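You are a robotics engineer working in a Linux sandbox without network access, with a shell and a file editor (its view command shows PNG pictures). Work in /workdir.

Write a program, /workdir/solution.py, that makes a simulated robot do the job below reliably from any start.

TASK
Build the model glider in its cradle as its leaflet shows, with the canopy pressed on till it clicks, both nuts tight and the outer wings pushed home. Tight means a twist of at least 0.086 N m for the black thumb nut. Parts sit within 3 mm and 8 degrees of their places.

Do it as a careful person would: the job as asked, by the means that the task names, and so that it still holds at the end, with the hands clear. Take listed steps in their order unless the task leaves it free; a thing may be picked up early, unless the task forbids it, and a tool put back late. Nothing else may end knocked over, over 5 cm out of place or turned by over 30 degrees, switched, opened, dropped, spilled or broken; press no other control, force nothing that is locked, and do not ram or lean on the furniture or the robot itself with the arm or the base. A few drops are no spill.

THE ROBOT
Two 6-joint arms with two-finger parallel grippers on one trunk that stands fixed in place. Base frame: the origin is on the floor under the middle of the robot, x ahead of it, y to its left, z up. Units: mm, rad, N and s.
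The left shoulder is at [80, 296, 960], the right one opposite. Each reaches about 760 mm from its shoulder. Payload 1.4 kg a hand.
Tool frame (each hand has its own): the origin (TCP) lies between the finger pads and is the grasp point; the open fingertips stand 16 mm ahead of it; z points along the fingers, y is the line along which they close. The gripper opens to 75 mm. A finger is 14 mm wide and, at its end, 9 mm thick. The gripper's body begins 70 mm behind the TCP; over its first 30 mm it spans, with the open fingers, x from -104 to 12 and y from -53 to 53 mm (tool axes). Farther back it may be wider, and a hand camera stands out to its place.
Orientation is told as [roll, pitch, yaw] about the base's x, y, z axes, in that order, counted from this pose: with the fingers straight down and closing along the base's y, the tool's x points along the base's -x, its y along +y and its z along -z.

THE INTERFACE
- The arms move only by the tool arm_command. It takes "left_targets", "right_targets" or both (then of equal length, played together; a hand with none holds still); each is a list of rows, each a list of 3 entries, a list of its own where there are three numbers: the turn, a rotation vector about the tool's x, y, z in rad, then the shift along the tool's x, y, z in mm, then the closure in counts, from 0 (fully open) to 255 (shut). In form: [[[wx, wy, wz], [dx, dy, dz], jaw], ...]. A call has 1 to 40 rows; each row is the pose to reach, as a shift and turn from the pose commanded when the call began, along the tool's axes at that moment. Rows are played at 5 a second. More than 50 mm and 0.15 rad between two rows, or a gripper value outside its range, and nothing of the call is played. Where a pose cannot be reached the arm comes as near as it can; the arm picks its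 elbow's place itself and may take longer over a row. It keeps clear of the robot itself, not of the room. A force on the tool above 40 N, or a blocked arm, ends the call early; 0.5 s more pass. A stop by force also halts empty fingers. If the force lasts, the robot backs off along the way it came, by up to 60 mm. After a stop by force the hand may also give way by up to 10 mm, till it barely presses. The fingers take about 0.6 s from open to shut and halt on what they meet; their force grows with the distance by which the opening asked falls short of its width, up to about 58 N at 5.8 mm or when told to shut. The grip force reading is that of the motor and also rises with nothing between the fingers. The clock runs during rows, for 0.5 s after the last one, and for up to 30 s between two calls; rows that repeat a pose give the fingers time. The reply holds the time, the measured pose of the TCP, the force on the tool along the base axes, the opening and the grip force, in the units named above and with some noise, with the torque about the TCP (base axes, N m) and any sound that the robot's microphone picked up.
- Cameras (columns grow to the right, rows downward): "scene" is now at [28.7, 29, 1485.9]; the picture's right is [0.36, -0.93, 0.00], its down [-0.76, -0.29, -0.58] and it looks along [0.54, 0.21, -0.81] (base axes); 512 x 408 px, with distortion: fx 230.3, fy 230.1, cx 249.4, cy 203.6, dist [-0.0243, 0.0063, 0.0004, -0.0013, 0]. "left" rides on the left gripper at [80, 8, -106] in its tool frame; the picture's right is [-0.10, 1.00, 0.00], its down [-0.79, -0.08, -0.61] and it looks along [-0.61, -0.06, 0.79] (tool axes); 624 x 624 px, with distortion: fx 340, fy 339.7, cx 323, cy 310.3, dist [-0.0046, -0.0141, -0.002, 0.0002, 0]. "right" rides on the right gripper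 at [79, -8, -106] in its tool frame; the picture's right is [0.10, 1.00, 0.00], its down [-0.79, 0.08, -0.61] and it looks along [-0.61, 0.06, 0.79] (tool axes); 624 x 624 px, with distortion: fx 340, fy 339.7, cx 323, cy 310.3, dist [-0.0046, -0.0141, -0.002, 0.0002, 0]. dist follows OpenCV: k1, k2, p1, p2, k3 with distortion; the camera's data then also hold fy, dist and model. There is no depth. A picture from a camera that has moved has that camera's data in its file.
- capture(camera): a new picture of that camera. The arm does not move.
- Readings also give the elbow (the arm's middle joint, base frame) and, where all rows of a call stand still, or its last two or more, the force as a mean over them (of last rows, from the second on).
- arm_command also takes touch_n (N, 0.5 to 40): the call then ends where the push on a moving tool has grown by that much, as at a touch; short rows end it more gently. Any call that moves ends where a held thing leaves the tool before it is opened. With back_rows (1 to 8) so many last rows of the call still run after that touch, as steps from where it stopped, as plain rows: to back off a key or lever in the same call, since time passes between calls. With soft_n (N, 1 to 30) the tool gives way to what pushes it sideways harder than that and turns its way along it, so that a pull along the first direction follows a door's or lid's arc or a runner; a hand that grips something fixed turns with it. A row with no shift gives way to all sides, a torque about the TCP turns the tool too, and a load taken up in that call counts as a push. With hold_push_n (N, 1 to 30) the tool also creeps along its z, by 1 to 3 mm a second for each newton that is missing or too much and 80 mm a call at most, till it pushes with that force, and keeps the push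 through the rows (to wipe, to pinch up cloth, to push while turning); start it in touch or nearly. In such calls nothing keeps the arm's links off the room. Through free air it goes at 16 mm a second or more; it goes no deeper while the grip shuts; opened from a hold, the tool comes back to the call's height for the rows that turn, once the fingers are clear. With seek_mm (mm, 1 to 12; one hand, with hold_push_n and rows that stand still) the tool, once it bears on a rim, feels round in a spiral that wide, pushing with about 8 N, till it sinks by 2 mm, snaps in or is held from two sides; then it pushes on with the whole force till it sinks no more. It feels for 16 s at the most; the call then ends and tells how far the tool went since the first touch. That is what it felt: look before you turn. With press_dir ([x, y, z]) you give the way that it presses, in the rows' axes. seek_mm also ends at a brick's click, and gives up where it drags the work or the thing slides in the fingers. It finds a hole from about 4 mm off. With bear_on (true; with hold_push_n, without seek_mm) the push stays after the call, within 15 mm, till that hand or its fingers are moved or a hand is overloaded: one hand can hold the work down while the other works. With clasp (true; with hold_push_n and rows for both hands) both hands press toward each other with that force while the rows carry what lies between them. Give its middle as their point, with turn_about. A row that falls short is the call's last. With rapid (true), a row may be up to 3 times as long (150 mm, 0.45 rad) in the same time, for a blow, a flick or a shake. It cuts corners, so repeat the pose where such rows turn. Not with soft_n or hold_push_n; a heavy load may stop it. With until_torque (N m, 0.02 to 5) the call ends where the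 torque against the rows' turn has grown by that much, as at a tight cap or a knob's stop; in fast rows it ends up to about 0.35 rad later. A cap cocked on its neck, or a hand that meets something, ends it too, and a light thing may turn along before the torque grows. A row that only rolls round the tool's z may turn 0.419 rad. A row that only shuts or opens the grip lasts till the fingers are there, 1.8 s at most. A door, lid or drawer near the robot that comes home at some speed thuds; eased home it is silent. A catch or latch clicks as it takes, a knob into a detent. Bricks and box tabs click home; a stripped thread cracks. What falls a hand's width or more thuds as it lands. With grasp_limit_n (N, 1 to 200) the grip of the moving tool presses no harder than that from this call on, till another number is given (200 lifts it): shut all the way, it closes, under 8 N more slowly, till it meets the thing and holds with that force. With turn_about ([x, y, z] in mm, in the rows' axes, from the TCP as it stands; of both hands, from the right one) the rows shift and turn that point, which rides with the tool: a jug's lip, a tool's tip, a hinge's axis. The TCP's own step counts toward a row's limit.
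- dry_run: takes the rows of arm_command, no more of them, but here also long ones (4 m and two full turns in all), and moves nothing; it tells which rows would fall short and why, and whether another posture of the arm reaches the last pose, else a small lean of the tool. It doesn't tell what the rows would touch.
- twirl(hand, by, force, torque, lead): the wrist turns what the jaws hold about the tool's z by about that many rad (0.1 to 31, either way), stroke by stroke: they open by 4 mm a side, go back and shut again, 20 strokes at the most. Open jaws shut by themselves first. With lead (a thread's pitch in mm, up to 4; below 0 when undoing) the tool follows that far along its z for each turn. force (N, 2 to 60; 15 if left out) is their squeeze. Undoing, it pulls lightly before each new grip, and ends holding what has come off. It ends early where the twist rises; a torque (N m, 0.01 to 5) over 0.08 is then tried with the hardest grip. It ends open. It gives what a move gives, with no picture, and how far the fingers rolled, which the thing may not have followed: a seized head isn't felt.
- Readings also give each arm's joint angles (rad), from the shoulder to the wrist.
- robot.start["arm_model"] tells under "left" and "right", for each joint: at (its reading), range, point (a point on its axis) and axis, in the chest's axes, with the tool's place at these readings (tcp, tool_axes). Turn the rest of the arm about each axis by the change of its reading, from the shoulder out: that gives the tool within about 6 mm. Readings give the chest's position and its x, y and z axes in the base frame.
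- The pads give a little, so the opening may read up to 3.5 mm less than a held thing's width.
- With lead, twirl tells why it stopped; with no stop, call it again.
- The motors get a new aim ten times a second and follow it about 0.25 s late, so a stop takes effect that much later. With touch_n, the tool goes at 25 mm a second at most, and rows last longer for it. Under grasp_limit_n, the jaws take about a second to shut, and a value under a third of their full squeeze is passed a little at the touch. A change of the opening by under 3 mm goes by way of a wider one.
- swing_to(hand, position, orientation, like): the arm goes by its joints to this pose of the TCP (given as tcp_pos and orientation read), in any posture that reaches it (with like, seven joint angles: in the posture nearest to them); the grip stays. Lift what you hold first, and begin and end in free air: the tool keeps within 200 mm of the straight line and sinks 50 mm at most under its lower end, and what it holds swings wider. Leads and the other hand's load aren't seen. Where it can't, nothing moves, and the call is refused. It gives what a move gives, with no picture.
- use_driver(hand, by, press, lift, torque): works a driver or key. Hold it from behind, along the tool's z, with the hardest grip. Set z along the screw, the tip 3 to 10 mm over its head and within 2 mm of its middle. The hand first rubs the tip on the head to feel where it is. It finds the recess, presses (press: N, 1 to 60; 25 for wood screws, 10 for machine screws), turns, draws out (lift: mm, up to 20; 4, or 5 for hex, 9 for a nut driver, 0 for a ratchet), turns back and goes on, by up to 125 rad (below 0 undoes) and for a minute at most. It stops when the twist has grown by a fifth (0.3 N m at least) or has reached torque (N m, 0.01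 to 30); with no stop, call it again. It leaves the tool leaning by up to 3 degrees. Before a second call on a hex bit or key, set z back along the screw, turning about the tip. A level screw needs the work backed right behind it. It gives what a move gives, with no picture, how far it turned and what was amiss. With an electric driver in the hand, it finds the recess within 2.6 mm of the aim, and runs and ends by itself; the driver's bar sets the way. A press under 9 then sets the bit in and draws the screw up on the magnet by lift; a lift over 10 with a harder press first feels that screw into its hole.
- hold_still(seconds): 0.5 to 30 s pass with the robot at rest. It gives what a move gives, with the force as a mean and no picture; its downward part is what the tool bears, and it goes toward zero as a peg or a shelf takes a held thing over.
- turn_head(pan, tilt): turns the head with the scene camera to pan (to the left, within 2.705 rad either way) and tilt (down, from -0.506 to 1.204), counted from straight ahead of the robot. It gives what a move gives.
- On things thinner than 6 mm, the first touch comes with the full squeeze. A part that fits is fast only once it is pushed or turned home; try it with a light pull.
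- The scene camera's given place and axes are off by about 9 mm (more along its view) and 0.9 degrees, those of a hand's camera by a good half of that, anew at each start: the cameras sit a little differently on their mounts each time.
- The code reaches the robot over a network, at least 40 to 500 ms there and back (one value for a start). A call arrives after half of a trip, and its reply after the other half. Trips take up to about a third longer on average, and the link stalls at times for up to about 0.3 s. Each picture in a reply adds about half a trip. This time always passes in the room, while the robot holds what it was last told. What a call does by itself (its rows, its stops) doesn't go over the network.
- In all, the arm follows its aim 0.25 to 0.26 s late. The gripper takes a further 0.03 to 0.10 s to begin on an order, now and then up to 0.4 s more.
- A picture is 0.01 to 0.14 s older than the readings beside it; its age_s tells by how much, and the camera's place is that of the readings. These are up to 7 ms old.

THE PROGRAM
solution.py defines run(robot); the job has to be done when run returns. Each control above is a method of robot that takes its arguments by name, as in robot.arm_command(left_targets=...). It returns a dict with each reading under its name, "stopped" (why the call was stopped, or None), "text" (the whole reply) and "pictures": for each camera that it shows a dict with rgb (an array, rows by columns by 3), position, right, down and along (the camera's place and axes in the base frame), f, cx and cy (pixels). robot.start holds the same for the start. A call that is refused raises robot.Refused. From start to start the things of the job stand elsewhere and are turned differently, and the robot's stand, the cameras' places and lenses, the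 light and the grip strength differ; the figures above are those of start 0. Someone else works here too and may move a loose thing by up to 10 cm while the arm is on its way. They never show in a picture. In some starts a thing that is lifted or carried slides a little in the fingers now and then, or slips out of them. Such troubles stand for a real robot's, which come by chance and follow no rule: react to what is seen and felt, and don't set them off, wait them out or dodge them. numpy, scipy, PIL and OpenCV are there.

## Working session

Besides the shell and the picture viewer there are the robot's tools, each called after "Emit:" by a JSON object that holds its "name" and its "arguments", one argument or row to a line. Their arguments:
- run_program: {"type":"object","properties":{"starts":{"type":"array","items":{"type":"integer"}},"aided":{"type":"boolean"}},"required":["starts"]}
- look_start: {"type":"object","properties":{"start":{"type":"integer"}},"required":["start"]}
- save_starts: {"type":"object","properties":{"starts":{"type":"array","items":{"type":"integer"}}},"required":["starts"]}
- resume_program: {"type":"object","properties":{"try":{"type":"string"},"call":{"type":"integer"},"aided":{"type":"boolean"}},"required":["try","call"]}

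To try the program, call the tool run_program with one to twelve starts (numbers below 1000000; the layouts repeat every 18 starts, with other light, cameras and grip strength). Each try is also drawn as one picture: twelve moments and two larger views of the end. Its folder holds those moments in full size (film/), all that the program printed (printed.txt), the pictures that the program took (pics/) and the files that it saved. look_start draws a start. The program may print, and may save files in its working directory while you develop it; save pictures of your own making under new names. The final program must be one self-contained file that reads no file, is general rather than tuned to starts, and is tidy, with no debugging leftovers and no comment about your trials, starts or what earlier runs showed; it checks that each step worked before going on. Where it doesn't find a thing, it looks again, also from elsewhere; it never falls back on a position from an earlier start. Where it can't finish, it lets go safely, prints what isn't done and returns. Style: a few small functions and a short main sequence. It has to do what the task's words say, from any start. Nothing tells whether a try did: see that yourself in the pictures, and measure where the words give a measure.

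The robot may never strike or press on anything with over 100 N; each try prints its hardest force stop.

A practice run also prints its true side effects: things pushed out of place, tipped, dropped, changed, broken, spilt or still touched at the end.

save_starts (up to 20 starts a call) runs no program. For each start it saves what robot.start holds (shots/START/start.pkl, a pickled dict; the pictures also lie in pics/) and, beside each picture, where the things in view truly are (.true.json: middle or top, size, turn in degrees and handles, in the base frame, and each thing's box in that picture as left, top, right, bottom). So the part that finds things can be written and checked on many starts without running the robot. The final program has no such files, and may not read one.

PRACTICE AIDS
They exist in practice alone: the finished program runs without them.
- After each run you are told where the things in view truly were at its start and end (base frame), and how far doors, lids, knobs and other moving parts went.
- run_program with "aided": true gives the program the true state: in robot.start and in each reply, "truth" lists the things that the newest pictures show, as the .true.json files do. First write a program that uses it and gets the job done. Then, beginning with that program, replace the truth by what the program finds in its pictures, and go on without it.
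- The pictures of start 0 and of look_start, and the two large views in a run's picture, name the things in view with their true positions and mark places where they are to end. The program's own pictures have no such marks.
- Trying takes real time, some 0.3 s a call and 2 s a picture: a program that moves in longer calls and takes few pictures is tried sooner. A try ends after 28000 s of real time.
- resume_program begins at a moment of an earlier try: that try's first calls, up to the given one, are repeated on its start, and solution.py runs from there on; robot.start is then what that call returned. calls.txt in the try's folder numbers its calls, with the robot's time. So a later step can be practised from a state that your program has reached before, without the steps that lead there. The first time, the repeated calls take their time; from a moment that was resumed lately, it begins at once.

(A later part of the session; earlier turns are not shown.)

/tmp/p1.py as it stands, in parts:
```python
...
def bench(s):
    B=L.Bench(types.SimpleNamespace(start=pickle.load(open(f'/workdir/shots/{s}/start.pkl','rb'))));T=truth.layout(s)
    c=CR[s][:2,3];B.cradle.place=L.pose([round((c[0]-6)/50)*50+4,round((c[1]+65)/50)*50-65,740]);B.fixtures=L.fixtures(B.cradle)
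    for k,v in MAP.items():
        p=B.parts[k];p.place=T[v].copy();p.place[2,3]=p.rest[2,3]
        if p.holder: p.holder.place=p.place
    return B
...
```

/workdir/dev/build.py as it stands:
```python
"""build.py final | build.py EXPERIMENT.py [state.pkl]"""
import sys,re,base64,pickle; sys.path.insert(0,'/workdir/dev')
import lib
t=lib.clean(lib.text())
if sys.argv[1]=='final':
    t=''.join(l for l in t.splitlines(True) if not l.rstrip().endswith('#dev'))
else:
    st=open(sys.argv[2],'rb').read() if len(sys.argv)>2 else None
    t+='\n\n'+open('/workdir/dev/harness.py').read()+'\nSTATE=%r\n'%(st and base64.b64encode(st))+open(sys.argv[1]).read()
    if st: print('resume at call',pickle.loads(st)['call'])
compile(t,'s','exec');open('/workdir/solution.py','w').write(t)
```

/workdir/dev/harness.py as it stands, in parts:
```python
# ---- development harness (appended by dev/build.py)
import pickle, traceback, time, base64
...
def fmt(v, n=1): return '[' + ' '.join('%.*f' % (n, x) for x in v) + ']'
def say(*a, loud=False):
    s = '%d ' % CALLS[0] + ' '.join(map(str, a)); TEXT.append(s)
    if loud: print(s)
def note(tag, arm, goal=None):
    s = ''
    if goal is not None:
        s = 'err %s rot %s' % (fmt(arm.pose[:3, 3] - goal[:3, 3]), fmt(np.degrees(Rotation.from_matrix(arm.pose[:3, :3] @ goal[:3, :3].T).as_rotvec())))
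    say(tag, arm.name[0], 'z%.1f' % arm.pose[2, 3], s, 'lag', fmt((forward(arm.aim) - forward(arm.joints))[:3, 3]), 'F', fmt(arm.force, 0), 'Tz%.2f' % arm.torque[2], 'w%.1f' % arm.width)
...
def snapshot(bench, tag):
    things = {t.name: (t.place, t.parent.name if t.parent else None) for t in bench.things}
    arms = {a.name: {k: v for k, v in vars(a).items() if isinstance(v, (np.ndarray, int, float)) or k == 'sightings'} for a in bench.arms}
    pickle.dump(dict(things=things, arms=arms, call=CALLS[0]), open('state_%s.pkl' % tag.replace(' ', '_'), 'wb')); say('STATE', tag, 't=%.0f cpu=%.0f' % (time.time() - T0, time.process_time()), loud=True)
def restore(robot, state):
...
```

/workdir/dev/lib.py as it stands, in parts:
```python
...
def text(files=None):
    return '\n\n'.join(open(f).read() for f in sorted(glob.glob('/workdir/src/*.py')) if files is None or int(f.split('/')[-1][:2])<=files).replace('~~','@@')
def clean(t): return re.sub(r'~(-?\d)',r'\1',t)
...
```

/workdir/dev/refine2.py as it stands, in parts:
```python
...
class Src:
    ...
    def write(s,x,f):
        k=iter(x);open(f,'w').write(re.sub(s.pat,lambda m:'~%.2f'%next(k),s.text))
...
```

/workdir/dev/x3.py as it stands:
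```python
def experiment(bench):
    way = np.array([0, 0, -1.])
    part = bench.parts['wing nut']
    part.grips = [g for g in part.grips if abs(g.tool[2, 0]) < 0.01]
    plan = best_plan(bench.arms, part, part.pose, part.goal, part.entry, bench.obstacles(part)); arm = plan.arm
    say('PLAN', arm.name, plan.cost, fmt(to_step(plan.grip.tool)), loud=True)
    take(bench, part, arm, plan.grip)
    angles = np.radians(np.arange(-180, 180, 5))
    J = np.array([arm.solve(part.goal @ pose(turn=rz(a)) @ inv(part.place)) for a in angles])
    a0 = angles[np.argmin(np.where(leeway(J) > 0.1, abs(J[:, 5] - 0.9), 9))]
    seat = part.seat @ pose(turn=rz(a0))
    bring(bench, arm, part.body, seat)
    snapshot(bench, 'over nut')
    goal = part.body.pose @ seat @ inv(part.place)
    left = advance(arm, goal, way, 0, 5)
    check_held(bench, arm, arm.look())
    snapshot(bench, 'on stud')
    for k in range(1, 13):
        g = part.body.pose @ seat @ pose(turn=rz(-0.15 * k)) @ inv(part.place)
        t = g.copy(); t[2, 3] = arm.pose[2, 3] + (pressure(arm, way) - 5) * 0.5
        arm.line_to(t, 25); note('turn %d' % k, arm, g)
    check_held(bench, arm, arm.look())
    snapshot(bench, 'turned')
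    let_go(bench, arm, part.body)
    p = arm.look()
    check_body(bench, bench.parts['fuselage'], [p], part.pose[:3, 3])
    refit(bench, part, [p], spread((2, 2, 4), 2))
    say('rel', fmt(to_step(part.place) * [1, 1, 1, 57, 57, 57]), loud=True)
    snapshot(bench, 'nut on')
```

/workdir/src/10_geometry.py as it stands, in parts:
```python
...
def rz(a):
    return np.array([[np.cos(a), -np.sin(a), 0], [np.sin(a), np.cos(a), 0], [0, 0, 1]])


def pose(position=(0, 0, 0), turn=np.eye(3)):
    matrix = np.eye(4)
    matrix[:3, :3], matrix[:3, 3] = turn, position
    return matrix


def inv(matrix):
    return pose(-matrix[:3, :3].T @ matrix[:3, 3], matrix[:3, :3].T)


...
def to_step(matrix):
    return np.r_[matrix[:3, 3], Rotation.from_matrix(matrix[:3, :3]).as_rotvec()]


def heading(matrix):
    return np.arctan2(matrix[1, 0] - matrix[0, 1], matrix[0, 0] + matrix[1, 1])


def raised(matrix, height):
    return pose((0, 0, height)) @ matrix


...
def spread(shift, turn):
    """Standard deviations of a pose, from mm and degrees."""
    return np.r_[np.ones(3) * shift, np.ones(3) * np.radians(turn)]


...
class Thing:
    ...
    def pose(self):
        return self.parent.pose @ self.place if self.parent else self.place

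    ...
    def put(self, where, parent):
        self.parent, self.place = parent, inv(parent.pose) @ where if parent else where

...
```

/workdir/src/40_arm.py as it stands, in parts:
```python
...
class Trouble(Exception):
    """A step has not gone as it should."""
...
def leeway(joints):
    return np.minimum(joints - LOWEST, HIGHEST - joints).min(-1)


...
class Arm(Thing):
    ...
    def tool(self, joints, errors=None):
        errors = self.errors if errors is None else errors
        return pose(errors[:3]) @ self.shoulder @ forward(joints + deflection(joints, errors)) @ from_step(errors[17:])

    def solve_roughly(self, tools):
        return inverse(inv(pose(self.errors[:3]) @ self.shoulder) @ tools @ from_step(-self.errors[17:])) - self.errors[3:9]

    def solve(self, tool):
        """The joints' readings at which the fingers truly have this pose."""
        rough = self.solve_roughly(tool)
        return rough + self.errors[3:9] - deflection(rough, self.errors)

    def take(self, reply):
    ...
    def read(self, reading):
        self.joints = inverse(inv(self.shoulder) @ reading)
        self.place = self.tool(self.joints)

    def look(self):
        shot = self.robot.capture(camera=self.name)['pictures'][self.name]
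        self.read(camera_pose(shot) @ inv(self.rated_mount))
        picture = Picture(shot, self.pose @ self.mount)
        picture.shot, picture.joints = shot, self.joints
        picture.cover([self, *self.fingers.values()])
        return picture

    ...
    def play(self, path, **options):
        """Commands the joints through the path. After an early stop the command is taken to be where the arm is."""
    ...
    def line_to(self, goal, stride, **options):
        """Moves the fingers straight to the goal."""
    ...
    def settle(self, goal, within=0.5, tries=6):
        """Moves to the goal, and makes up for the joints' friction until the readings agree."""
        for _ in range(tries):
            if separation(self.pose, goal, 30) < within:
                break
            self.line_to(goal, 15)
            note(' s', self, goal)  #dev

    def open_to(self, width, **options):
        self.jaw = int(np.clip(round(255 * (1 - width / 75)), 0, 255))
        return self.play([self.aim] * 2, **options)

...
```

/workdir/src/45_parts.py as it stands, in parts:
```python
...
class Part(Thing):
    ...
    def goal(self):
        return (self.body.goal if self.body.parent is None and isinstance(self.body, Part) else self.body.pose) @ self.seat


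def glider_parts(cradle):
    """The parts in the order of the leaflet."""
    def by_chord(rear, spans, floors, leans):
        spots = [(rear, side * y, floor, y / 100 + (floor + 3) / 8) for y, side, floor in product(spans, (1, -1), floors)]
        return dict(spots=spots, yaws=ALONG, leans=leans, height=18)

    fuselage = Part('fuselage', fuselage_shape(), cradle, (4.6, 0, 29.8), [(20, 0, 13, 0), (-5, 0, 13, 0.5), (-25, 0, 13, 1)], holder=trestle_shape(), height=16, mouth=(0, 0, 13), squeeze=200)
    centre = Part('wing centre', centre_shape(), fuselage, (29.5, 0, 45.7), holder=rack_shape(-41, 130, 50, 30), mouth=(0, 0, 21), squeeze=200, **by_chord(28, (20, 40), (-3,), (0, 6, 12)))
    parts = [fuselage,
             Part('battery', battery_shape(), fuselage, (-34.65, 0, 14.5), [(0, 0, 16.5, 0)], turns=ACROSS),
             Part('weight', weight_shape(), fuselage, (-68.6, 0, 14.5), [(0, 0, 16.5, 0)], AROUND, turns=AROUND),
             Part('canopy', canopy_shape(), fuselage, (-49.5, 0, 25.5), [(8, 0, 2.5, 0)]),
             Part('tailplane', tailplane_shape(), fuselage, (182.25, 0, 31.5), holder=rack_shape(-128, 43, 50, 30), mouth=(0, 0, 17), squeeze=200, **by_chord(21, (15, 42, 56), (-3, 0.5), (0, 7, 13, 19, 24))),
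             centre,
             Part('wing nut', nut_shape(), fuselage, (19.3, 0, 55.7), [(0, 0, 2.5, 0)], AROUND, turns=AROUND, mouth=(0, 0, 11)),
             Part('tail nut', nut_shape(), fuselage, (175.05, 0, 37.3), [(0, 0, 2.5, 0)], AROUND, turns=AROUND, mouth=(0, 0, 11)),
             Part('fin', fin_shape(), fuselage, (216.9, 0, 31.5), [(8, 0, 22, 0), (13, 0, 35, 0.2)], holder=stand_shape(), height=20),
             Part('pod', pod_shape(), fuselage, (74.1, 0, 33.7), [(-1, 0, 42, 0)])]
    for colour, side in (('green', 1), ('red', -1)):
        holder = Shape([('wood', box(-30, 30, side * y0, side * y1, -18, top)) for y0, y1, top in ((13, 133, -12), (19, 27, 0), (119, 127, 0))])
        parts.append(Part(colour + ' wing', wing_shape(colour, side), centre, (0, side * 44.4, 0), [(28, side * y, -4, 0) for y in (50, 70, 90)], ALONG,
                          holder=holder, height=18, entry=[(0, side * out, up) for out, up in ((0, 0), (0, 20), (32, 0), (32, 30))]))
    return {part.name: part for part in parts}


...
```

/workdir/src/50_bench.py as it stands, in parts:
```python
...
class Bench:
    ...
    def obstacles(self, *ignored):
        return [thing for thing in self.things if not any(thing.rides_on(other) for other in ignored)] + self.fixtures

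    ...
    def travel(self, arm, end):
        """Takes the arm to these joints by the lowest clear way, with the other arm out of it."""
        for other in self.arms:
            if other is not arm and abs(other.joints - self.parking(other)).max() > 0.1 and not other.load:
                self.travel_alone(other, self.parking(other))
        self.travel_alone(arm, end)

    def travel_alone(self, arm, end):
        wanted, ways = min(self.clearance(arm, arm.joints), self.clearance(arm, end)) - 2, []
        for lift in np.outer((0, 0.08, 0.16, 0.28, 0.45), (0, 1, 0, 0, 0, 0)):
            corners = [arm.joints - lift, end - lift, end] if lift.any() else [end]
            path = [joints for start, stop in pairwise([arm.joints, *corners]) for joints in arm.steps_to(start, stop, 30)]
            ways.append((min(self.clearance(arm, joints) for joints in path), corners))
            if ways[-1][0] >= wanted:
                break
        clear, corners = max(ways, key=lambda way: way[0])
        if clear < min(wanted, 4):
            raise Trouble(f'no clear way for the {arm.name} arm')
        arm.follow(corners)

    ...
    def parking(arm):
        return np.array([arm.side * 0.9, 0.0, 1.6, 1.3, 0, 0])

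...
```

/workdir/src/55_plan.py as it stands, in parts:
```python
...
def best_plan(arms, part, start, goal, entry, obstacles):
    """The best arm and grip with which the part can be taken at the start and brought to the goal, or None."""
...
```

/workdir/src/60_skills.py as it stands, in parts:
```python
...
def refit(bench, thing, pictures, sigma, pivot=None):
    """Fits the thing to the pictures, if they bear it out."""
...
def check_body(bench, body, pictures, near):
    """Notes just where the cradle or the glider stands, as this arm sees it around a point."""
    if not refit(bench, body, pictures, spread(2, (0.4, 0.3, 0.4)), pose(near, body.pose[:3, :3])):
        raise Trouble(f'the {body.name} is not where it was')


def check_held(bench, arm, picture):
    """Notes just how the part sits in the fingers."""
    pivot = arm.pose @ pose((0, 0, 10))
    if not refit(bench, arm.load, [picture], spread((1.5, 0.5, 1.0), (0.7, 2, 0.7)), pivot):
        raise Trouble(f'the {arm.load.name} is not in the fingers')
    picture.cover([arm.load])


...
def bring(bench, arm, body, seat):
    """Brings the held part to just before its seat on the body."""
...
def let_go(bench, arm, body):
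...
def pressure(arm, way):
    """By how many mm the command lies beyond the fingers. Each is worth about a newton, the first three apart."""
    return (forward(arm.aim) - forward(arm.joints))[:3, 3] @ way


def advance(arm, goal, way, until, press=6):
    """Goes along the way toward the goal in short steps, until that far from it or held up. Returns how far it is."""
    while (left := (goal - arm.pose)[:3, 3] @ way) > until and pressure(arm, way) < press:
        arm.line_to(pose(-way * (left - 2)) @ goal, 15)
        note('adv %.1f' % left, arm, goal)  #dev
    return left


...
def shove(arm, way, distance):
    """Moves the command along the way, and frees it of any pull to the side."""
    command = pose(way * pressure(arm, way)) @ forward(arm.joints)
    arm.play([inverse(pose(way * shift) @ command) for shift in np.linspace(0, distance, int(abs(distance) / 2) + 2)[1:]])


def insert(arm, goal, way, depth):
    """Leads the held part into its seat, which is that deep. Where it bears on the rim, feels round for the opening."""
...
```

```bash
cd /workdir; python3 - <<'E'
import numpy as np
r=lambda n:np.array([float(l.split()[1]) for l in open(f'runs/{n}_start14/calls.txt')])
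a,b,c=r('011'),r('012'),r('013')
for n,x,y in(('011-012',a,b),('012-013',b,c)):
    m=min(len(x),len(y));d=np.diff(y[:m])-np.diff(x[:m]);print(n,[(int(i+2),round(float(d[i]),1)) for i in np.flatnonzero(abs(d)>0.25)])
E
awk '$1>=346 && $1<=372' runs/012_start14/notes.txt | cut -c1-140 | grep -v '  s r'; cat runs/013_start14/notes.txt | grep -v '  s l' | cut -c1-150 | head -30
```

```text
011-012 [(101, 0.4), (105, -0.3), (128, 0.9), (151, 0.3), (172, 0.4)]
012-013 [(364, -0.5), (370, -1.0)]
346 FIT fuselage q0.66 at [372.2 -62.9 769.5] [-0.0 0.3 0.7] moved [0.2 -0.6 0.7] [-0.0 0.0 -0.1]
346 FIT tailplane q0.54 at [554.8 -61.3 799.7] [0.3 0.6 0.4] moved [0.1 1.2 0.3] [-0.1 0.2 0.2]
346 rel [182.5 -0.5 31.2 0.3 0.3 -0.3]
346 STATE tailplane t=71 cpu=9
346 PLAN wing centre right 2.8052541908838418 [0.0 -46.3 13.5 -1.9 1.9 0.6]
349 FIT wing centre q0.79 at [389.5 -185.5 757.1] [0.3 0.1 -14.9] moved [0.8 -0.7 -0.9] [0.3 0.0 -0.3]
351 glide r z812.6 err [0.0 0.1 2.8] rot [0.2 -0.5 0.0] lag [-1.1 0.6 -2.8] F [1 -0 -0] w68.1
352 glide r z798.4 err [-0.1 0.8 -0.8] rot [-0.3 -0.3 0.2] lag [-1.2 -0.3 -2.0] F [-2 -0 1] w68.1
353 glide r z787.6 err [-1.3 -1.3 -0.9] rot [-0.0 0.4 -0.3] lag [-0.0 1.0 -1.0] F [1 1 -1] w68.1
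356 settled r z787.7 err [-0.5 -0.3 -0.8] rot [0.1 -0.0 0.1] lag [1.6 2.0 1.5] F [0 1 -0] w68.1
357 FIT wing centre q0.69 at [389.1 -186.8 758.0] [-0.0 0.1 -15.0] moved [-0.4 -1.3 0.0] [-0.0 0.1 -0.1]
359 glide r z785.6 err [2.0 0.0 2.5] rot [0.2 -0.3 0.0] lag [-2.2 1.9 -2.2] F [0 0 1] w63.9
360 glide r z776.1 err [-0.6 -0.1 -1.2] rot [-0.1 -0.3 -0.0] lag [-1.8 1.9 -1.0] F [-1 0 0] w63.9
361 glide r z770.9 err [-1.3 0.1 -0.8] rot [-0.1 0.3 0.2] lag [-0.6 1.8 -0.2] F [0 -1 2] w63.9
363 settled r z771.4 err [0.1 0.4 -0.2] rot [0.0 0.1 0.0] lag [0.1 0.9 0.8] F [1 -0 -0] w63.9
364 shut r z771.3 err [0.0 -0.0 -0.4] rot [0.0 -0.1 -0.2] lag [0.2 1.3 0.9] F [-0 -0 1] w54.8
365 glide r z773.7 err [-1.2 -0.2 -2.2] rot [0.0 0.4 0.1] lag [1.4 1.5 3.1] F [-1 0 -1] w54.8
366 glide r z781.7 err [0.9 0.2 1.1] rot [-0.2 -0.4 0.1] lag [0.3 1.3 2.0] F [1 -0 -0] w54.8
367 glide r z785.1 err [-1.2 -1.4 -0.2] rot [-0.2 0.3 -0.1] lag [1.4 2.7 2.2] F [-1 1 -0] w54.8
367 settled r z785.1 err [-1.2 -1.4 -0.2] rot [-0.2 0.3 -0.1] lag [1.4 2.7 2.2] F [-1 1 -0] w54.8
369 FIT wing centre q0.72 at [386.6 -185.8 800.6] [-0.1 0.0 -14.5] moved [0.2 0.5 -1.2] [0.0 -0.4 0.6]
371 FIT wing centre q0.60 at [403.4 -61.9 874.5] [0.6 -0.1 0.8] moved [-0.1 0.5 -0.3] [0.2 0.1 0.0]
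371 FIT fuselage q0.75 at [370.7 -61.4 770.3] [0.0 -0.0 0.6] moved [-1.6 1.4 1.1] [0.0 -0.3 -0.1]
372 glide r z881.7 err [1.8 -0.8 1.0] rot [-0.1 0.0 0.1] lag [-1.4 2.1 -2.1] F [0 -0 -0] w54.8
399 PLAN left 2.4438185072406764 [0.0 0.0 18.5 3.1 -0.4 0.0]
403 FIT wing nut q0.81 at [364.6 169.5 739.2] [-0.0 -0.0 -112.7] moved [0.5 -3.4 -0.8] [-0.0 0.0 -0.1]
405 glide l z798.9 err [0.5 0.3 2.1] rot [-0.1 -0.2 0.2] lag [0.0 -3.7 0.3] F [0 0 0] Tz0.00 w29.3
406 glide l z785.3 err [-1.0 -0.2 -1.0] rot [0.2 0.4 0.0] lag [0.9 -3.5 1.2] F [-2 0 -1] Tz0.03 w29.3
407 glide l z777.2 err [1.1 -0.4 1.4] rot [0.0 -0.2 -0.2] lag [-0.5 -3.0 -0.3] F [-1 -1 1] Tz-0.01 w29.3
408 settled l z775.9 err [0.4 -0.3 0.1] rot [0.1 0.0 -0.2] lag [-1.1 -2.6 -0.5] F [0 -0 0] Tz0.01 w29.3
409 FIT wing nut q0.79 at [364.8 169.6 738.8] [0.0 -0.0 -112.7] moved [0.2 0.0 -1.2] [-0.0 -0.0 -0.0]
411 glide l z769.7 err [0.4 -0.5 0.6] rot [0.1 -0.1 -0.1] lag [-1.2 -2.3 -0.2] F [0 1 1] Tz-0.04 w25.5
412 glide l z762.9 err [-1.1 -0.2 -0.3] rot [0.1 0.2 -0.2] lag [-0.4 -2.1 0.1] F [2 -1 -0] Tz-0.06 w25.5
413 glide l z757.1 err [-0.8 1.2 -0.2] rot [0.1 0.1 0.3] lag [0.3 -3.2 0.3] F [-1 0 1] Tz-0.02 w25.5
419 settled l z756.9 err [-0.5 -0.0 -0.4] rot [0.1 0.2 0.0] lag [1.2 -3.0 4.1] F [-0 1 0] Tz-0.02 w25.5
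420 shut l z757.1 err [-1.3 0.7 -0.2] rot [0.1 0.2 0.0] lag [2.0 -3.7 3.9] F [0 0 0] Tz0.00 w16.4
421 glide l z760.8 err [0.2 -0.4 -1.0] rot [-0.1 -0.2 0.0] lag [1.5 -3.2 4.9] F [1 -0 -0] Tz0.03 w16.4
422 glide l z765.3 err [-2.8 -0.0 -1.1] rot [0.3 0.7 -0.1] lag [4.2 -3.2 6.1] F [-1 1 0] Tz0.00 w16.4
423 glide l z772.5 err [1.7 0.0 1.4] rot [-0.1 -0.4 0.1] lag [2.0 -3.0 4.7] F [1 0 0] Tz-0.03 w16.4
424 settled l z771.3 err [0.4 0.5 0.2] rot [-0.1 -0.2 0.1] lag [1.3 -3.4 4.5] F [-0 0 0] Tz0.00 w16.4
426 FIT wing nut q0.90 at [362.1 172.0 781.0] [1.3 0.7 -112.8] moved [0.1 0.4 -0.8] [1.0 -0.6 0.0]
429 FIT wing nut q0.79 at [395.2 -56.0 829.3] [0.7 1.5 -148.3] moved [0.4 0.1 -0.6] [0.2 -0.4 -0.0]
429 FIT fuselage q0.27 at [369.1 -64.1 769.1] [0.1 -0.2 0.4] moved [-1.8 -3.6 -1.1] [-0.1 -0.4 -0.4]
429 Traceback (most recent call last):
  File "solution.py", line 1234, in run
    experiment(restore(robot, pickle.loads(base64.b64decode(STATE))) if STATE else Bench(robot))
    ~~~~~~~~~~^^^^^^^^^^^^^^^^^^^^^^^^^^^^^^^^^^^^^^^^^^^^^^^^^^^^^^^^^^^^^^^^^^^^^^^^^^^^^^^^^^
  File "solution.py", line 1252, in experiment
    bring(bench, arm, part.body, seat)
    ~~~~~^^^^^^^^^^^^^^^^^^^^^^^^^^^^^
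  File "solution.py", line 1127, in bring
    check_body(bench, root, pictures, (body.pose @ seat)[:3, 3])
    ~~~~~~~~~~^^^^^^^^^^^^^^^^^^^^^^^^^^^^^^^^^^^^^^^^^^^^^^^^^^
  File "solution.py", line 1071, in check_body
```

View /workdir/runs/013_start14/film.png

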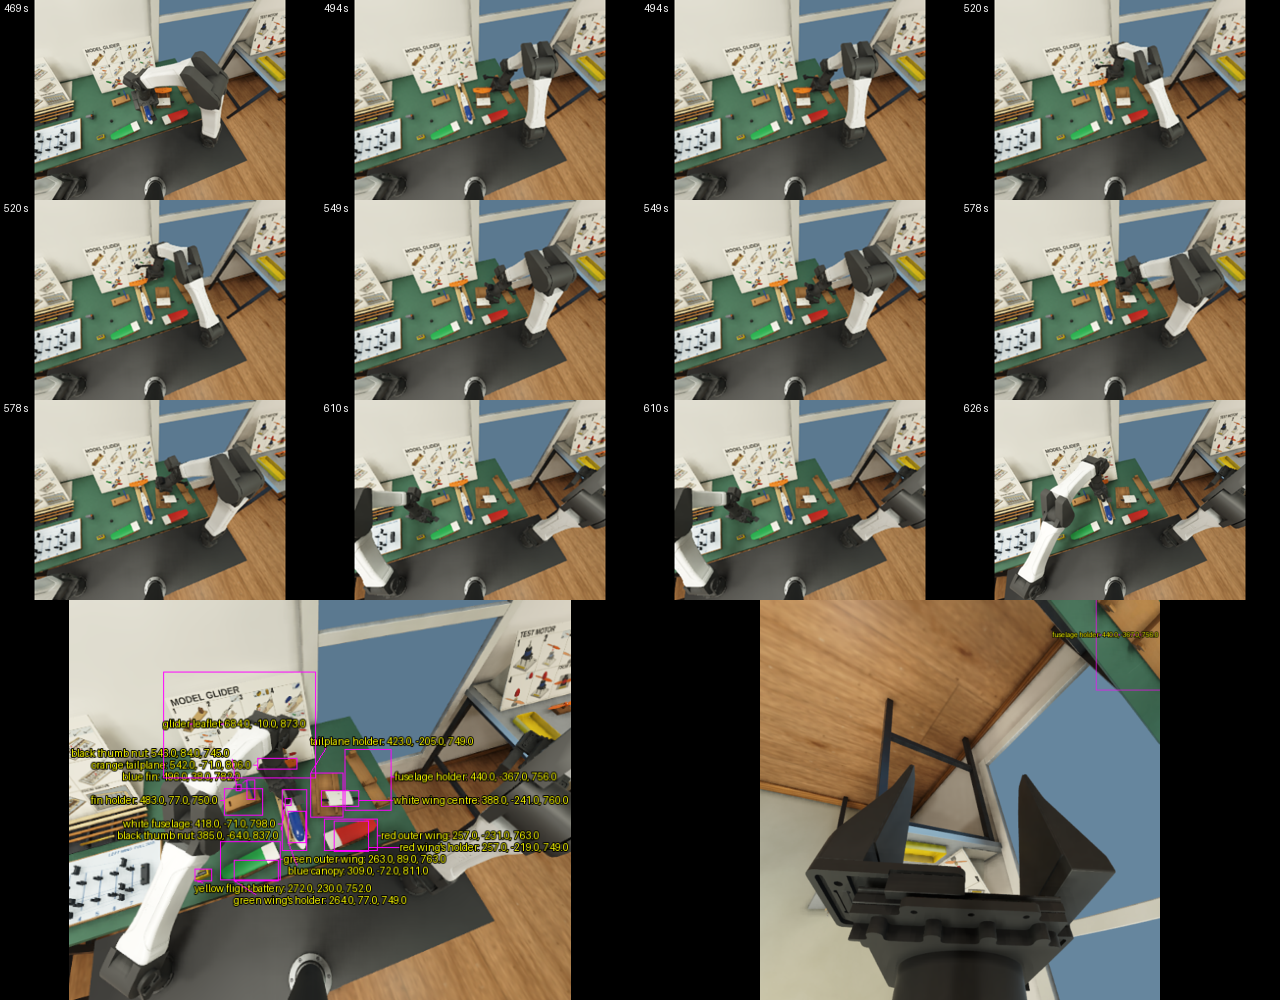

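```bash
cd /workdir
python3 - <<'E'
s=open('dev/build.py').read()
s=s.replace("    t+='\\n\\n'","    if len(sys.argv)>3: d=pickle.loads(st);d['call']=int(sys.argv[3]);st=pickle.dumps(d)\n    t+='\\n\\n'")
open('dev/build.py','w').write(s)
s=open('src/50_bench.py').read()
s=s.replace("""    def travel_alone(self, arm, end):
""","""    def travel_alone(self, arm, end):
        if leeway(end) < 0:
            raise Trouble(f'the {arm.name} arm cannot reach that far')
""")
open('src/50_bench.py','w').write(s)
s=open('dev/x3.py').read()
s=s.replace("best_plan(bench.arms, part,","best_plan(bench.arms[1:], part,")
s=s.replace("""    part.grips = [g""","""    part.grips0 = part.grips
    part.grips = [g""")
open('dev/x3.py','w').write(s)
E
cat > /tmp/t1.py <<'E'
import sys,pickle,types,base64; sys.path.insert(0,'/workdir/dev')
import numpy as np
def load(state):
    import lib
    m=types.ModuleType('s');exec(compile(lib.clean(lib.text())+open('/workdir/dev/harness.py').read(),'s','exec'),vars(m))
    return m,m.restore(types.SimpleNamespace(start=None),pickle.load(open(state,'rb')))
if __name__=='__main__':
    L,B=load('runs/012_start14/state_wing_centre.pkl')
    for n in('wing nut','tail nut'):
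      part=B.parts[n];print(n,part.pose[:3,3].round(),part.goal[:3,3].round())
      for arm in B.arms:
        for tilt in (0,10,20,30,40,50):
            g=[g for g in part.grips if abs(L.heading(g.tool@L.DOWN))<0.01 and abs(np.degrees(np.arcsin(-g.tool[2,0]))-tilt)<1][0]
            A=np.radians(np.arange(-180,180,5));T=np.array([part.goal@L.pose(turn=L.rz(a))@g.tool for a in A])
            ok=L.leeway(arm.solve_roughly(T))>0.06;ok2=L.leeway(arm.solve_roughly(L.pose((0,0,45))@T))>0.06
            pk=L.leeway(arm.solve_roughly(np.array([part.pose@L.pose(turn=L.rz(a))@g.tool for a in A])))>0.06
            print(arm.name[0],tilt,''.join('#' if b and a else '+' if a else '.' for a,b in zip(ok,ok2)),pk.sum())
E
python3 /tmp/t1.py
```

```text
wing nut [364. 173. 740.] [390. -61. 826.]Traceback (most recent call last):
  File "/tmp/t1.py", line 13, in <module>
    g=[g for g in part.grips if abs(L.heading(g.tool@L.DOWN))<0.01 and abs(np.degrees(np.arcsin(-g.tool[2,0]))-tilt)<1][0]
                                              ~~~~~~^~~~~~~
ValueError: matmul: Input operand 1 has a mismatch in its core dimension 0, with gufunc signature (n?,k),(k,m?)->(n?,m?) (size 3 is different from 4)
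```

```bash
cd /workdir; sed -i 's/g.tool@L.DOWN/g.tool[:3,:3]@L.DOWN/' /tmp/t1.py; cp /tmp/t1.py dev/off.py; python3 /tmp/t1.py
```

```text
wing nut [364. 173. 740.] [390. -61. 826.]
l 0 ...#######++++++.....................++++++########..................... 49
l 10 ....++##########################################++...................... 47
l 20 .....+++#####################################+++........................ 44
l 30 .......++###################################++.......................... 41
l 40 ........+###################################+........................... 39
l 50 .........+#################################+............................ 35
r 0 ....................################################################.... 4
r 10 .....................##############################################..... 0
r 20 ......................############################################...... 29
r 30 .......................##########################################....... 31
r 40 ........................########################################........ 31
r 50 ..........................####################################.......... 31
tail nut [551.  98. 740.] [546. -59. 807.]
l 0 ........................................................................ 14
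l 10 ........................................................................ 46
l 20 ........................................................................ 38
l 30 ........................++++++++++...................................... 36
l 40 ...................+##################+................................. 34
l 50 .................#######################+............................... 34
r 0 ..................##++++....................................+++###...... 0
r 10 ...................+++++++++++.......................................... 0
r 20 ........................+++#############################+++............. 0
r 30 ........................++###############################++............. 9
r 40 .........................#################################+............. 21
r 50 .........................+################################.............. 23
```

```bash
cd /workdir; python3 - <<'E'
s=open('dev/x3.py').read()
s=s.replace("best_plan(bench.arms[1:], part,","best_plan(bench.arms[:1], part,")
s=s.replace("if abs(g.tool[2, 0]) < 0.01]","if abs(-g.tool[2, 0] - np.sin(np.radians(15))) < 0.01]")
s=s.replace("""    a0 = angles[np.argmin(np.where(leeway(J) > 0.1, abs(J[:, 5] - 0.9), 9))]
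""","""    ok = leeway(J) > 0.1
    a0 = angles[np.flatnonzero(ok & ~np.roll(ok, -1))[0]] - 0.6
""")
open('dev/x3.py','w').write(s)
E
python3 dev/build.py dev/x3.py runs/012_start14/state_wing_centre.pkl 398
```

```text
resume at call 398
```

Emit:
{"name": "resume_program", "arguments": {
  "try": "012_start14",
  "call": 398
}}

```text
start 14: the program ran to its end; ended at 673 s after 69 calls; force stops 0; side effects: none; picture: runs/014_start14/film.png
truly, at the start (base frame, mm): white fuselage middle [434.0, -367.0, 783.0], turned -85.0 degrees; brass nose weight middle [412.0, -18.0, 752.0], turned 35.0 degrees; yellow flight battery middle [278.0, 230.0, 752.0], turned 5.0 degrees; white wing centre middle [380.0, -193.0, 763.0], turned -105.0 degrees; orange tailplane middle [464.0, -216.0, 761.0], turned -105.0 degrees; grey motor pod middle [410.0, 271.0, 769.0], turned 176.0 degrees; blue fin middle [496.0, 38.0, 782.0], turned -84.0 degrees; red outer wing middle [257.0, -231.0, 763.0], turned -86.0 degrees; green outer wing middle [263.0, 89.0, 763.0], turned -81.0 degrees; blue canopy middle [359.0, 57.0, 751.0], turned -16.0 degrees; black thumb nut middle [357.0, 161.0, 745.0], turned -165.0 degrees; black thumb nut middle [546.0, 84.0, 745.0], turned 158.0 degrees; red wing's holder middle [257.0, -219.0, 749.0], turned -86.0 degrees; tailplane holder middle [423.0, -205.0, 749.0], turned -105.0 degrees; wing jig middle [339.0, 530.0, 763.0], turned -90.0 degrees; fuselage holder middle [440.0, -367.0, 756.0], turned -85.0 degrees
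truly, at the end (base frame, mm): white fuselage middle [418.0, -70.0, 798.0], turned -90.0 degrees; yellow flight battery middle [272.0, 230.0, 752.0], turned 4.0 degrees; white wing centre middle [406.0, -131.0, 758.0], turned 166.0 degrees; orange tailplane middle [543.0, -70.0, 805.0], turned -90.0 degrees; blue fin middle [496.0, 38.0, 782.0], turned -84.0 degrees; red outer wing middle [257.0, -231.0, 763.0], turned -86.0 degrees; green outer wing middle [263.0, 89.0, 763.0], turned -81.0 degrees; blue canopy middle [309.0, -70.0, 811.0], turned -91.0 degrees; tailplane holder middle [423.0, -205.0, 749.0], turned -105.0 degrees; fin holder middle [483.0, 77.0, 750.0], turned -84.0 degrees; green wing's holder middle [264.0, 77.0, 749.0], turned -81.0 degrees; red wing's holder middle [257.0, -219.0, 749.0], turned -86.0 degrees; glider leaflet middle [684.0, -10.0, 873.0], turned -90.0 degrees; fuselage holder middle [440.0, -367.0, 756.0], turned -85.0 degrees
398 PLAN left 2.0032611178951845 [-2.5 -1.4 19.5 -0.7 2.8 0.1]
445 STATE over nut t=73 cpu=6
446 STATE on stud t=76 cpu=6
459 STATE turned t=98 cpu=7
467 rel [18.6 -0.4 71.4 -0.0 0.3 -112.1]
467 STATE nut on t=105 cpu=8
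```

```bash
cd /workdir; python3 - <<'E'
import numpy as np
r=lambda n:np.array([float(l.split()[1]) for l in open(f'runs/{n}_start14/calls.txt')])
b,c,e=r('012'),r('013'),r('014')
for n,x,y in(('012-013',b,c),('012-014',b,e)):
    m=398;d=np.diff(y[:m])-np.diff(x[:m]);print(n,[(int(i+2),round(float(d[i]),1)) for i in np.flatnonzero(abs(d)>0.15)])
print(np.c_[np.arange(362,374),np.diff(b)[360:372],np.diff(c)[360:372],np.diff(e)[360:372]].round(1))
E
cat runs/014_start14/notes.txt | grep -v '  s l' | cut -c1-150 | awk '$1>=426'
```

```text
012-013 [(315, 0.2), (364, -0.5), (370, -1.0), (373, 0.2), (393, 0.2)]
012-014 [(315, 0.2), (364, -0.5), (393, 0.5)]
[[3.62e+02 8.00e-01 9.00e-01 9.00e-01]
 [3.63e+02 9.00e-01 1.00e+00 1.00e+00]
 [3.64e+02 1.70e+00 1.20e+00 1.20e+00]
 [3.65e+02 9.00e-01 8.00e-01 8.00e-01]
 [3.66e+02 8.00e-01 9.00e-01 9.00e-01]
 [3.67e+02 9.00e-01 8.00e-01 8.00e-01]
 [3.68e+02 1.20e+00 1.30e+00 1.30e+00]
 [3.69e+02 1.00e-01 1.00e-01 1.00e-01]
 [3.70e+02 3.70e+00 2.70e+00 3.70e+00]
 [3.71e+02 1.00e-01 1.00e-01 1.00e-01]
 [3.72e+02 1.70e+00 1.70e+00 1.70e+00]
 [3.73e+02 8.00e-01 1.00e+00 8.00e-01]]
426 glide l z764.0 err [0.7 -0.2 0.0] rot [-0.1 -0.3 0.1] lag [-0.2 -1.9 3.4] F [0 0 -1] Tz-0.03 w16.7
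427 glide l z767.8 err [-2.0 1.1 -0.9] rot [0.2 0.6 0.1] lag [1.6 -3.0 4.4] F [-0 0 -0] Tz0.01 w16.7
428 glide l z773.7 err [0.7 -0.6 0.4] rot [-0.0 -0.2 0.1] lag [0.7 -2.4 4.0] F [0 -0 -1] Tz0.03 w16.7
428 settled l z773.7 err [0.7 -0.6 0.4] rot [-0.0 -0.2 0.1] lag [0.7 -2.4 4.0] F [0 -0 -1] Tz0.03 w16.7
430 FIT wing nut q0.87 at [363.2 168.5 784.2] [1.5 2.8 -112.9] moved [0.1 -1.0 0.1] [2.7 0.4 -0.0]
432 FIT wing nut q0.90 at [391.2 -60.9 876.4] [-0.1 -0.2 -8.7] moved [0.3 0.1 -0.2] [0.0 0.1 -0.0]
432 FIT fuselage q0.56 at [371.5 -63.0 770.4] [-0.4 0.1 0.4] moved [0.8 -2.2 -0.3] [-0.6 -0.0 -0.4]
433 glide l z888.7 err [-0.7 0.0 1.8] rot [0.0 0.1 0.1] lag [-1.0 -0.9 -0.4] F [3 -3 1] Tz-0.02 w16.7
434 glide l z878.0 err [1.2 0.3 0.2] rot [-0.1 -0.2 0.1] lag [-2.3 -1.2 -0.7] F [2 -3 0] Tz0.04 w16.7
435 glide l z867.2 err [-0.3 0.9 -1.4] rot [0.1 -0.1 -0.1] lag [-2.1 -2.1 0.8] F [0 -0 1] Tz0.00 w16.7
436 settled l z868.4 err [-0.2 0.2 -0.2] rot [0.2 -0.0 -0.0] lag [-1.9 -2.2 1.0] F [-2 2 -1] Tz0.02 w16.7
437 FIT wing nut q0.90 at [391.4 -62.2 849.3] [-0.2 0.1 -9.1] moved [0.1 -0.0 -0.1] [-0.1 0.1 -0.0]
437 FIT fuselage q0.52 at [372.0 -63.1 769.7] [-0.4 0.0 0.4] moved [0.4 -0.1 -0.5] [-0.0 -0.1 -0.0]
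438 glide l z863.4 err [-0.7 0.1 0.8] rot [-0.0 0.1 -0.0] lag [-1.7 -2.3 -0.4] F [-1 1 0] Tz-0.03 w16.7
439 glide l z862.2 err [0.4 -0.3 6.0] rot [-0.0 0.0 -0.2] lag [-2.1 -2.0 -6.5] F [0 -1 5] Tz0.05 w16.7
445 settled l z859.7 err [2.7 -1.0 3.6] rot [-0.5 -0.6 0.2] lag [-12.1 5.1 -33.6] F [-2 2 10] Tz0.02 w16.7
445 STATE over nut t=73 cpu=6
446 FIT wing nut q0.89 at [394.1 -64.0 840.4] [-0.8 -0.7 -9.0] moved [0.1 0.0 -0.1] [0.0 0.0 -0.0]
446 STATE on stud t=76 cpu=6
447 turn 1 l z861.0 err [2.5 -2.0 15.7] rot [0.2 -0.1 0.5] lag [-13.8 6.8 -20.2] F [1 -1 7] Tz0.00 w16.7
448 turn 2 l z861.2 err [-0.2 -0.5 16.0] rot [0.6 0.2 -0.0] lag [-13.5 7.1 -12.9] F [-2 2 3] Tz0.04 w16.7
449 turn 3 l z861.9 err [-1.5 -0.3 16.7] rot [0.2 0.4 0.2] lag [-12.0 7.4 -9.8] F [2 -4 4] Tz0.01 w16.7
450 turn 4 l z862.2 err [-2.1 2.0 17.0] rot [0.2 0.8 -0.2] lag [-9.9 5.3 -7.9] F [-1 2 2] Tz0.02 w16.7
451 turn 5 l z862.8 err [-1.7 1.8 17.6] rot [0.3 0.7 -0.2] lag [-8.1 3.5 -7.2] F [3 -2 3] Tz0.08 w16.7
452 turn 6 l z862.7 err [-2.4 1.2 17.5] rot [0.2 0.4 -0.1] lag [-5.8 2.3 -6.1] F [1 -2 2] Tz0.09 w16.7
453 turn 7 l z862.0 err [-1.9 0.9 16.8] rot [0.5 0.2 0.3] lag [-3.9 1.4 -4.9] F [-1 2 2] Tz0.04 w16.7
454 turn 8 l z862.2 err [-1.7 0.5 17.0] rot [0.0 0.5 -0.5] lag [-2.2 0.9 -5.1] F [0 0 0] Tz0.03 w16.7
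455 turn 9 l z861.8 err [-1.5 -0.0 16.6] rot [0.0 0.1 0.2] lag [-0.8 0.9 -4.7] F [-1 1 1] Tz0.03 w16.7
456 turn 10 l z861.7 err [0.4 -1.4 16.5] rot [-0.4 -0.2 0.0] lag [-1.2 2.3 -4.8] F [-1 1 2] Tz0.02 w16.7
457 turn 11 l z861.2 err [0.9 -1.0 16.0] rot [-0.3 -0.0 -0.1] lag [-2.2 3.4 -4.4] F [-1 0 0] Tz0.04 w16.7
458 turn 12 l z860.8 err [0.3 0.3 15.6] rot [0.0 0.0 -0.2] lag [-2.5 3.1 -4.2] F [-3 3 1] Tz-0.02 w16.7
459 FIT wing nut q0.88 at [390.6 -62.9 841.1] [-0.3 -0.1 -112.3] moved [0.1 -0.1 -0.1] [-0.0 0.1 0.0]
459 STATE turned t=98 cpu=7
460 open l z859.9  lag [-1.5 1.6 -3.3] F [0 -0 -0] Tz0.01 w27.7
461 glide l z859.9 err [-3.2 2.6 -5.4] rot [1.0 0.6 -0.1] lag [1.6 -1.0 2.2] F [-3 3 -1] Tz0.01 w27.7
462 glide l z868.5 err [0.3 1.3 -2.1] rot [0.4 0.2 0.1] lag [1.1 -2.2 4.4] F [0 -0 -0] Tz-0.02 w27.7
463 glide l z873.5 err [1.4 0.6 -2.4] rot [0.1 0.0 0.1] lag [-0.4 -2.6 6.8] F [0 -0 -1] Tz0.02 w27.7
464 settled l z875.7 err [0.7 -0.0 -0.2] rot [0.1 0.0 -0.0] lag [-1.2 -2.5 7.0] F [0 -0 -1] Tz0.03 w27.7
467 FIT fuselage q0.47 at [370.5 -60.5 770.9] [-0.5 0.0 0.4] moved [-1.4 2.7 1.2] [-0.1 0.0 -0.0]
467 FIT wing nut q0.07 at [389.2 -60.2 841.9] [-0.3 -0.1 -112.3] moved [0.0 -0.1 -0.4] [0.1 -0.0 -0.0]
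467 rel [18.6 -0.4 71.4 -0.0 0.3 -112.1]
467 STATE nut on t=105 cpu=8
```

```bash
cd /workdir; python3 dev/fits.py 014 430 467 fus 500
```

```text
(no output)
```

View /tmp/m1.png

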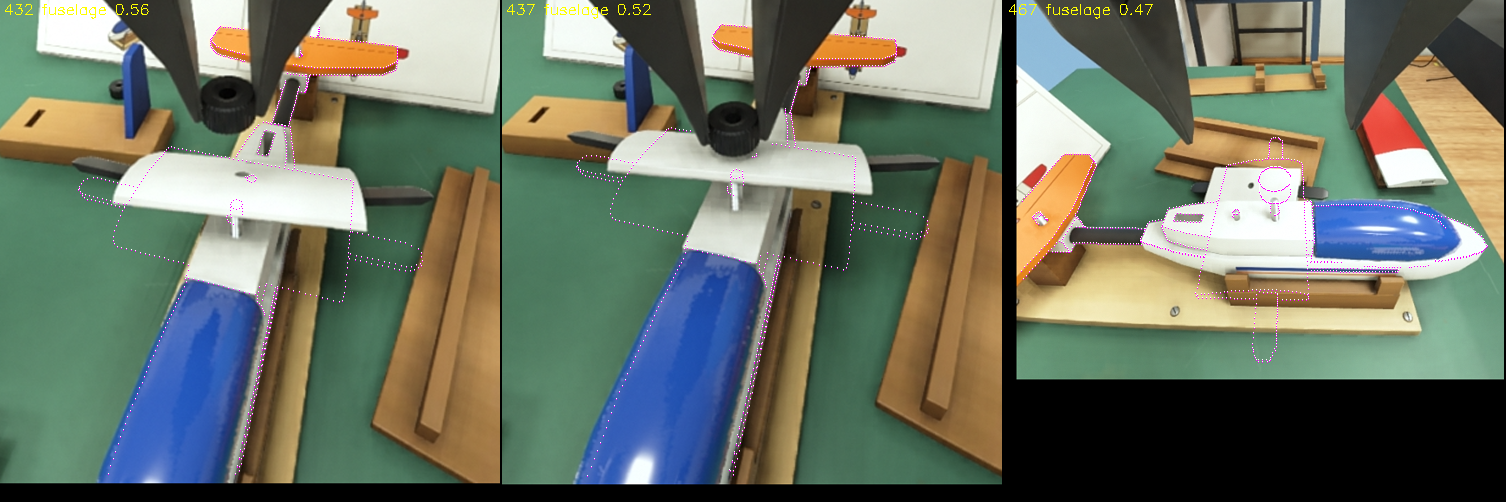

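View /workdir/runs/014_start14/film.png

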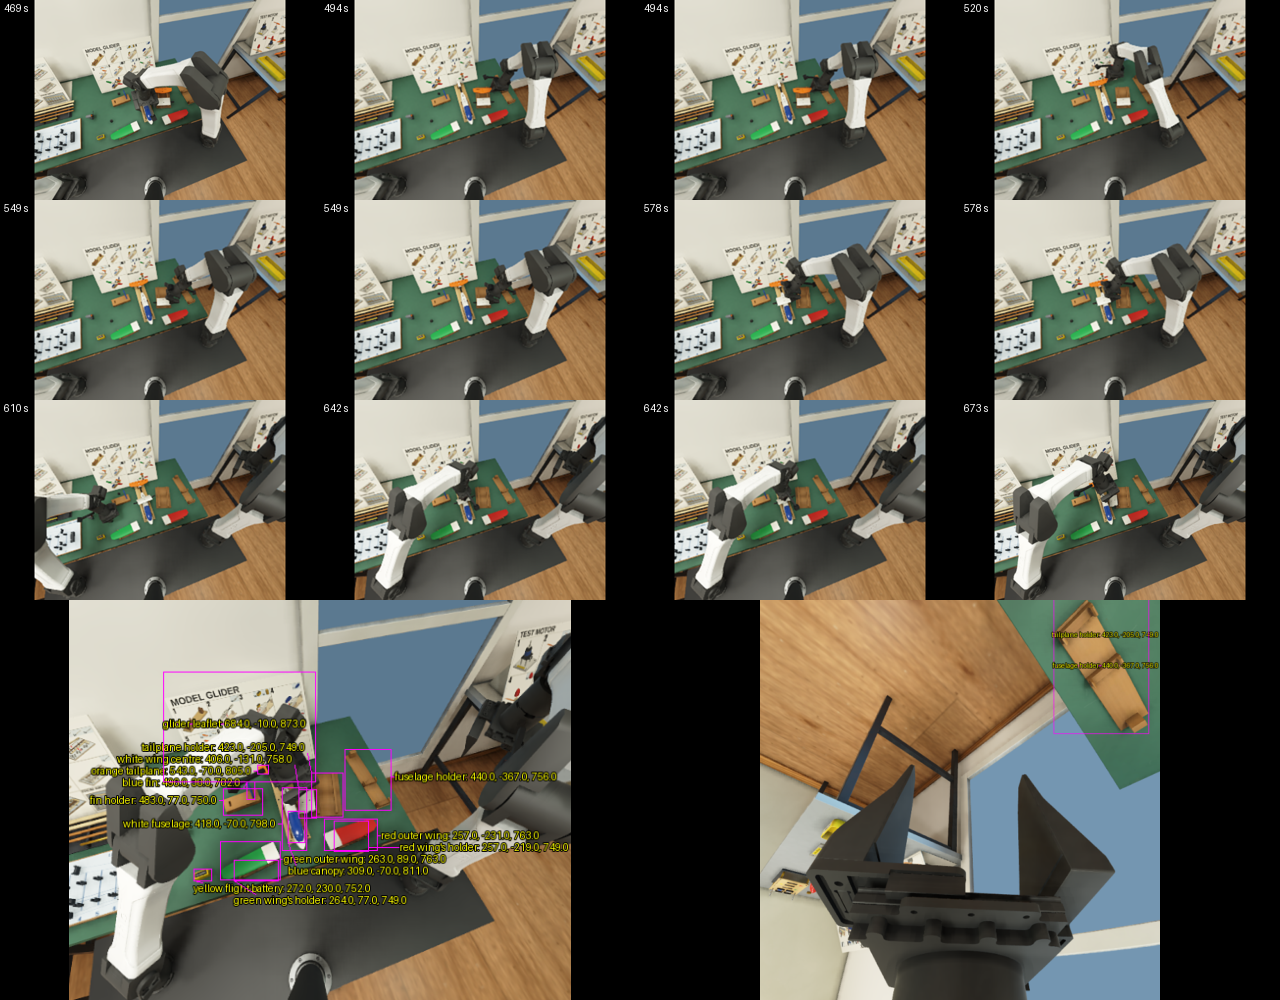

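```bash
cd /workdir
sed -i 's/(-49.5, 0, 25.5)/(-50, 0, 29.8)/' src/45_parts.py
cat > dev/x3.py <<'E'
way = np.array([0, 0, -1.])
def place(bench, name, depth):
    part = bench.parts[name]
    plan = best_plan(bench.arms, part, part.pose, part.goal, part.entry, bench.obstacles(part)); arm = plan.arm
    seat = inv(part.body.pose) @ plan.goal
    take(bench, part, arm, plan.grip)
    bring(bench, arm, part.body, seat)
    goal = part.body.pose @ seat @ inv(part.place)
    left = insert(arm, goal, way, depth)
    assert left < depth - 3
    shove(arm, way, left + 6 - pressure(arm, way)); note('shoved', arm, goal)
    let_go(bench, arm, part.body)
    part.place = seat
    p = arm.look()
    check_body(bench, bench.parts['fuselage'], [p], part.pose[:3, 3])
    snapshot(bench, name)
def experiment(bench):
    bench.parts['canopy'].place = bench.parts['canopy'].seat
    place(bench, 'wing centre', 17.6)
    part = bench.parts['wing nut']
    part.grips = [g for g in part.grips if abs(-g.tool[2, 0] - np.sin(np.radians(15))) < 0.01]
    plan = best_plan(bench.arms[:1], part, part.pose, part.goal, part.entry, bench.obstacles(part)); arm = plan.arm
    take(bench, part, arm, plan.grip)
    angles = np.radians(np.arange(-180, 180, 5))
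    J = np.array([arm.solve(part.goal @ pose(turn=rz(a)) @ inv(part.place)) for a in angles])
    ok = leeway(J) > 0.1
    a0 = angles[np.flatnonzero(ok & ~np.roll(ok, -1))[0]] - 0.5
    seat = part.seat @ pose(turn=rz(a0))
    bring(bench, arm, part.body, seat)
    goal = part.body.pose @ seat @ inv(part.place)
    left = advance(arm, goal, way, 0, 5)
    check_held(bench, arm, arm.look())
    hold = inv(part.place); base = part.body.pose @ seat
    for k in range(1, 15):
        g = base @ pose(turn=rz(-0.15 * k)) @ hold
        t = g.copy(); t[2, 3] = arm.pose[2, 3] + (pressure(arm, way) - 6) * 0.5
        arm.line_to(t, 25); note('turn %d' % k, arm, g)
    check_held(bench, arm, arm.look())
    for n, force in enumerate([12] * 10 + [20, 30, 45, 200]):
        part.put(part.pose, part.body); arm.load = None
        arm.open_to(27, grasp_limit_n=200)
        h = part.place[2, 3] - seat[2, 3]
        arc = [raised(base @ pose(turn=rz(-0.15 * k)) @ hold, h) for k in range(15)]
        arm.play([arm.solve(t) for t in arc[::-1]])
        arm.settle(arc[0], 0.8, 3)
        p = arm.look()
        refit(bench, part, [p], spread((1, 1, 1.5), (1, 1, 0.01)))
        say('nut', fmt(to_step(part.place) * [1, 1, 1, 57, 57, 57]))
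        arm.open_to(0, grasp_limit_n=force); note('shut %d' % force, arm, arc[0])
        part.put(part.pose, arm); arm.load = part
        for a, b in ((1, 5), (5, 10), (10, 15)):
            arm.play([arm.solve(raised(t, -3)) for t in arc[a:b]] + [arm.solve(raised(arc[b - 1], -3))] * 2, until_torque=5); note('stroke %d' % n, arm, arc[b - 1])
    snapshot(bench, 'turned')
    let_go(bench, arm, part.body)
    p = arm.look()
    refit(bench, part, [p], spread((2, 2, 4), 2))
    say('rel', fmt(to_step(part.place) * [1, 1, 1, 57, 57, 57]), loud=True)
    bench.travel(arm, bench.parking(arm))
E
python3 dev/build.py dev/x3.py runs/011_start14/state_canopy.pkl
```

```text
resume at call 289
```

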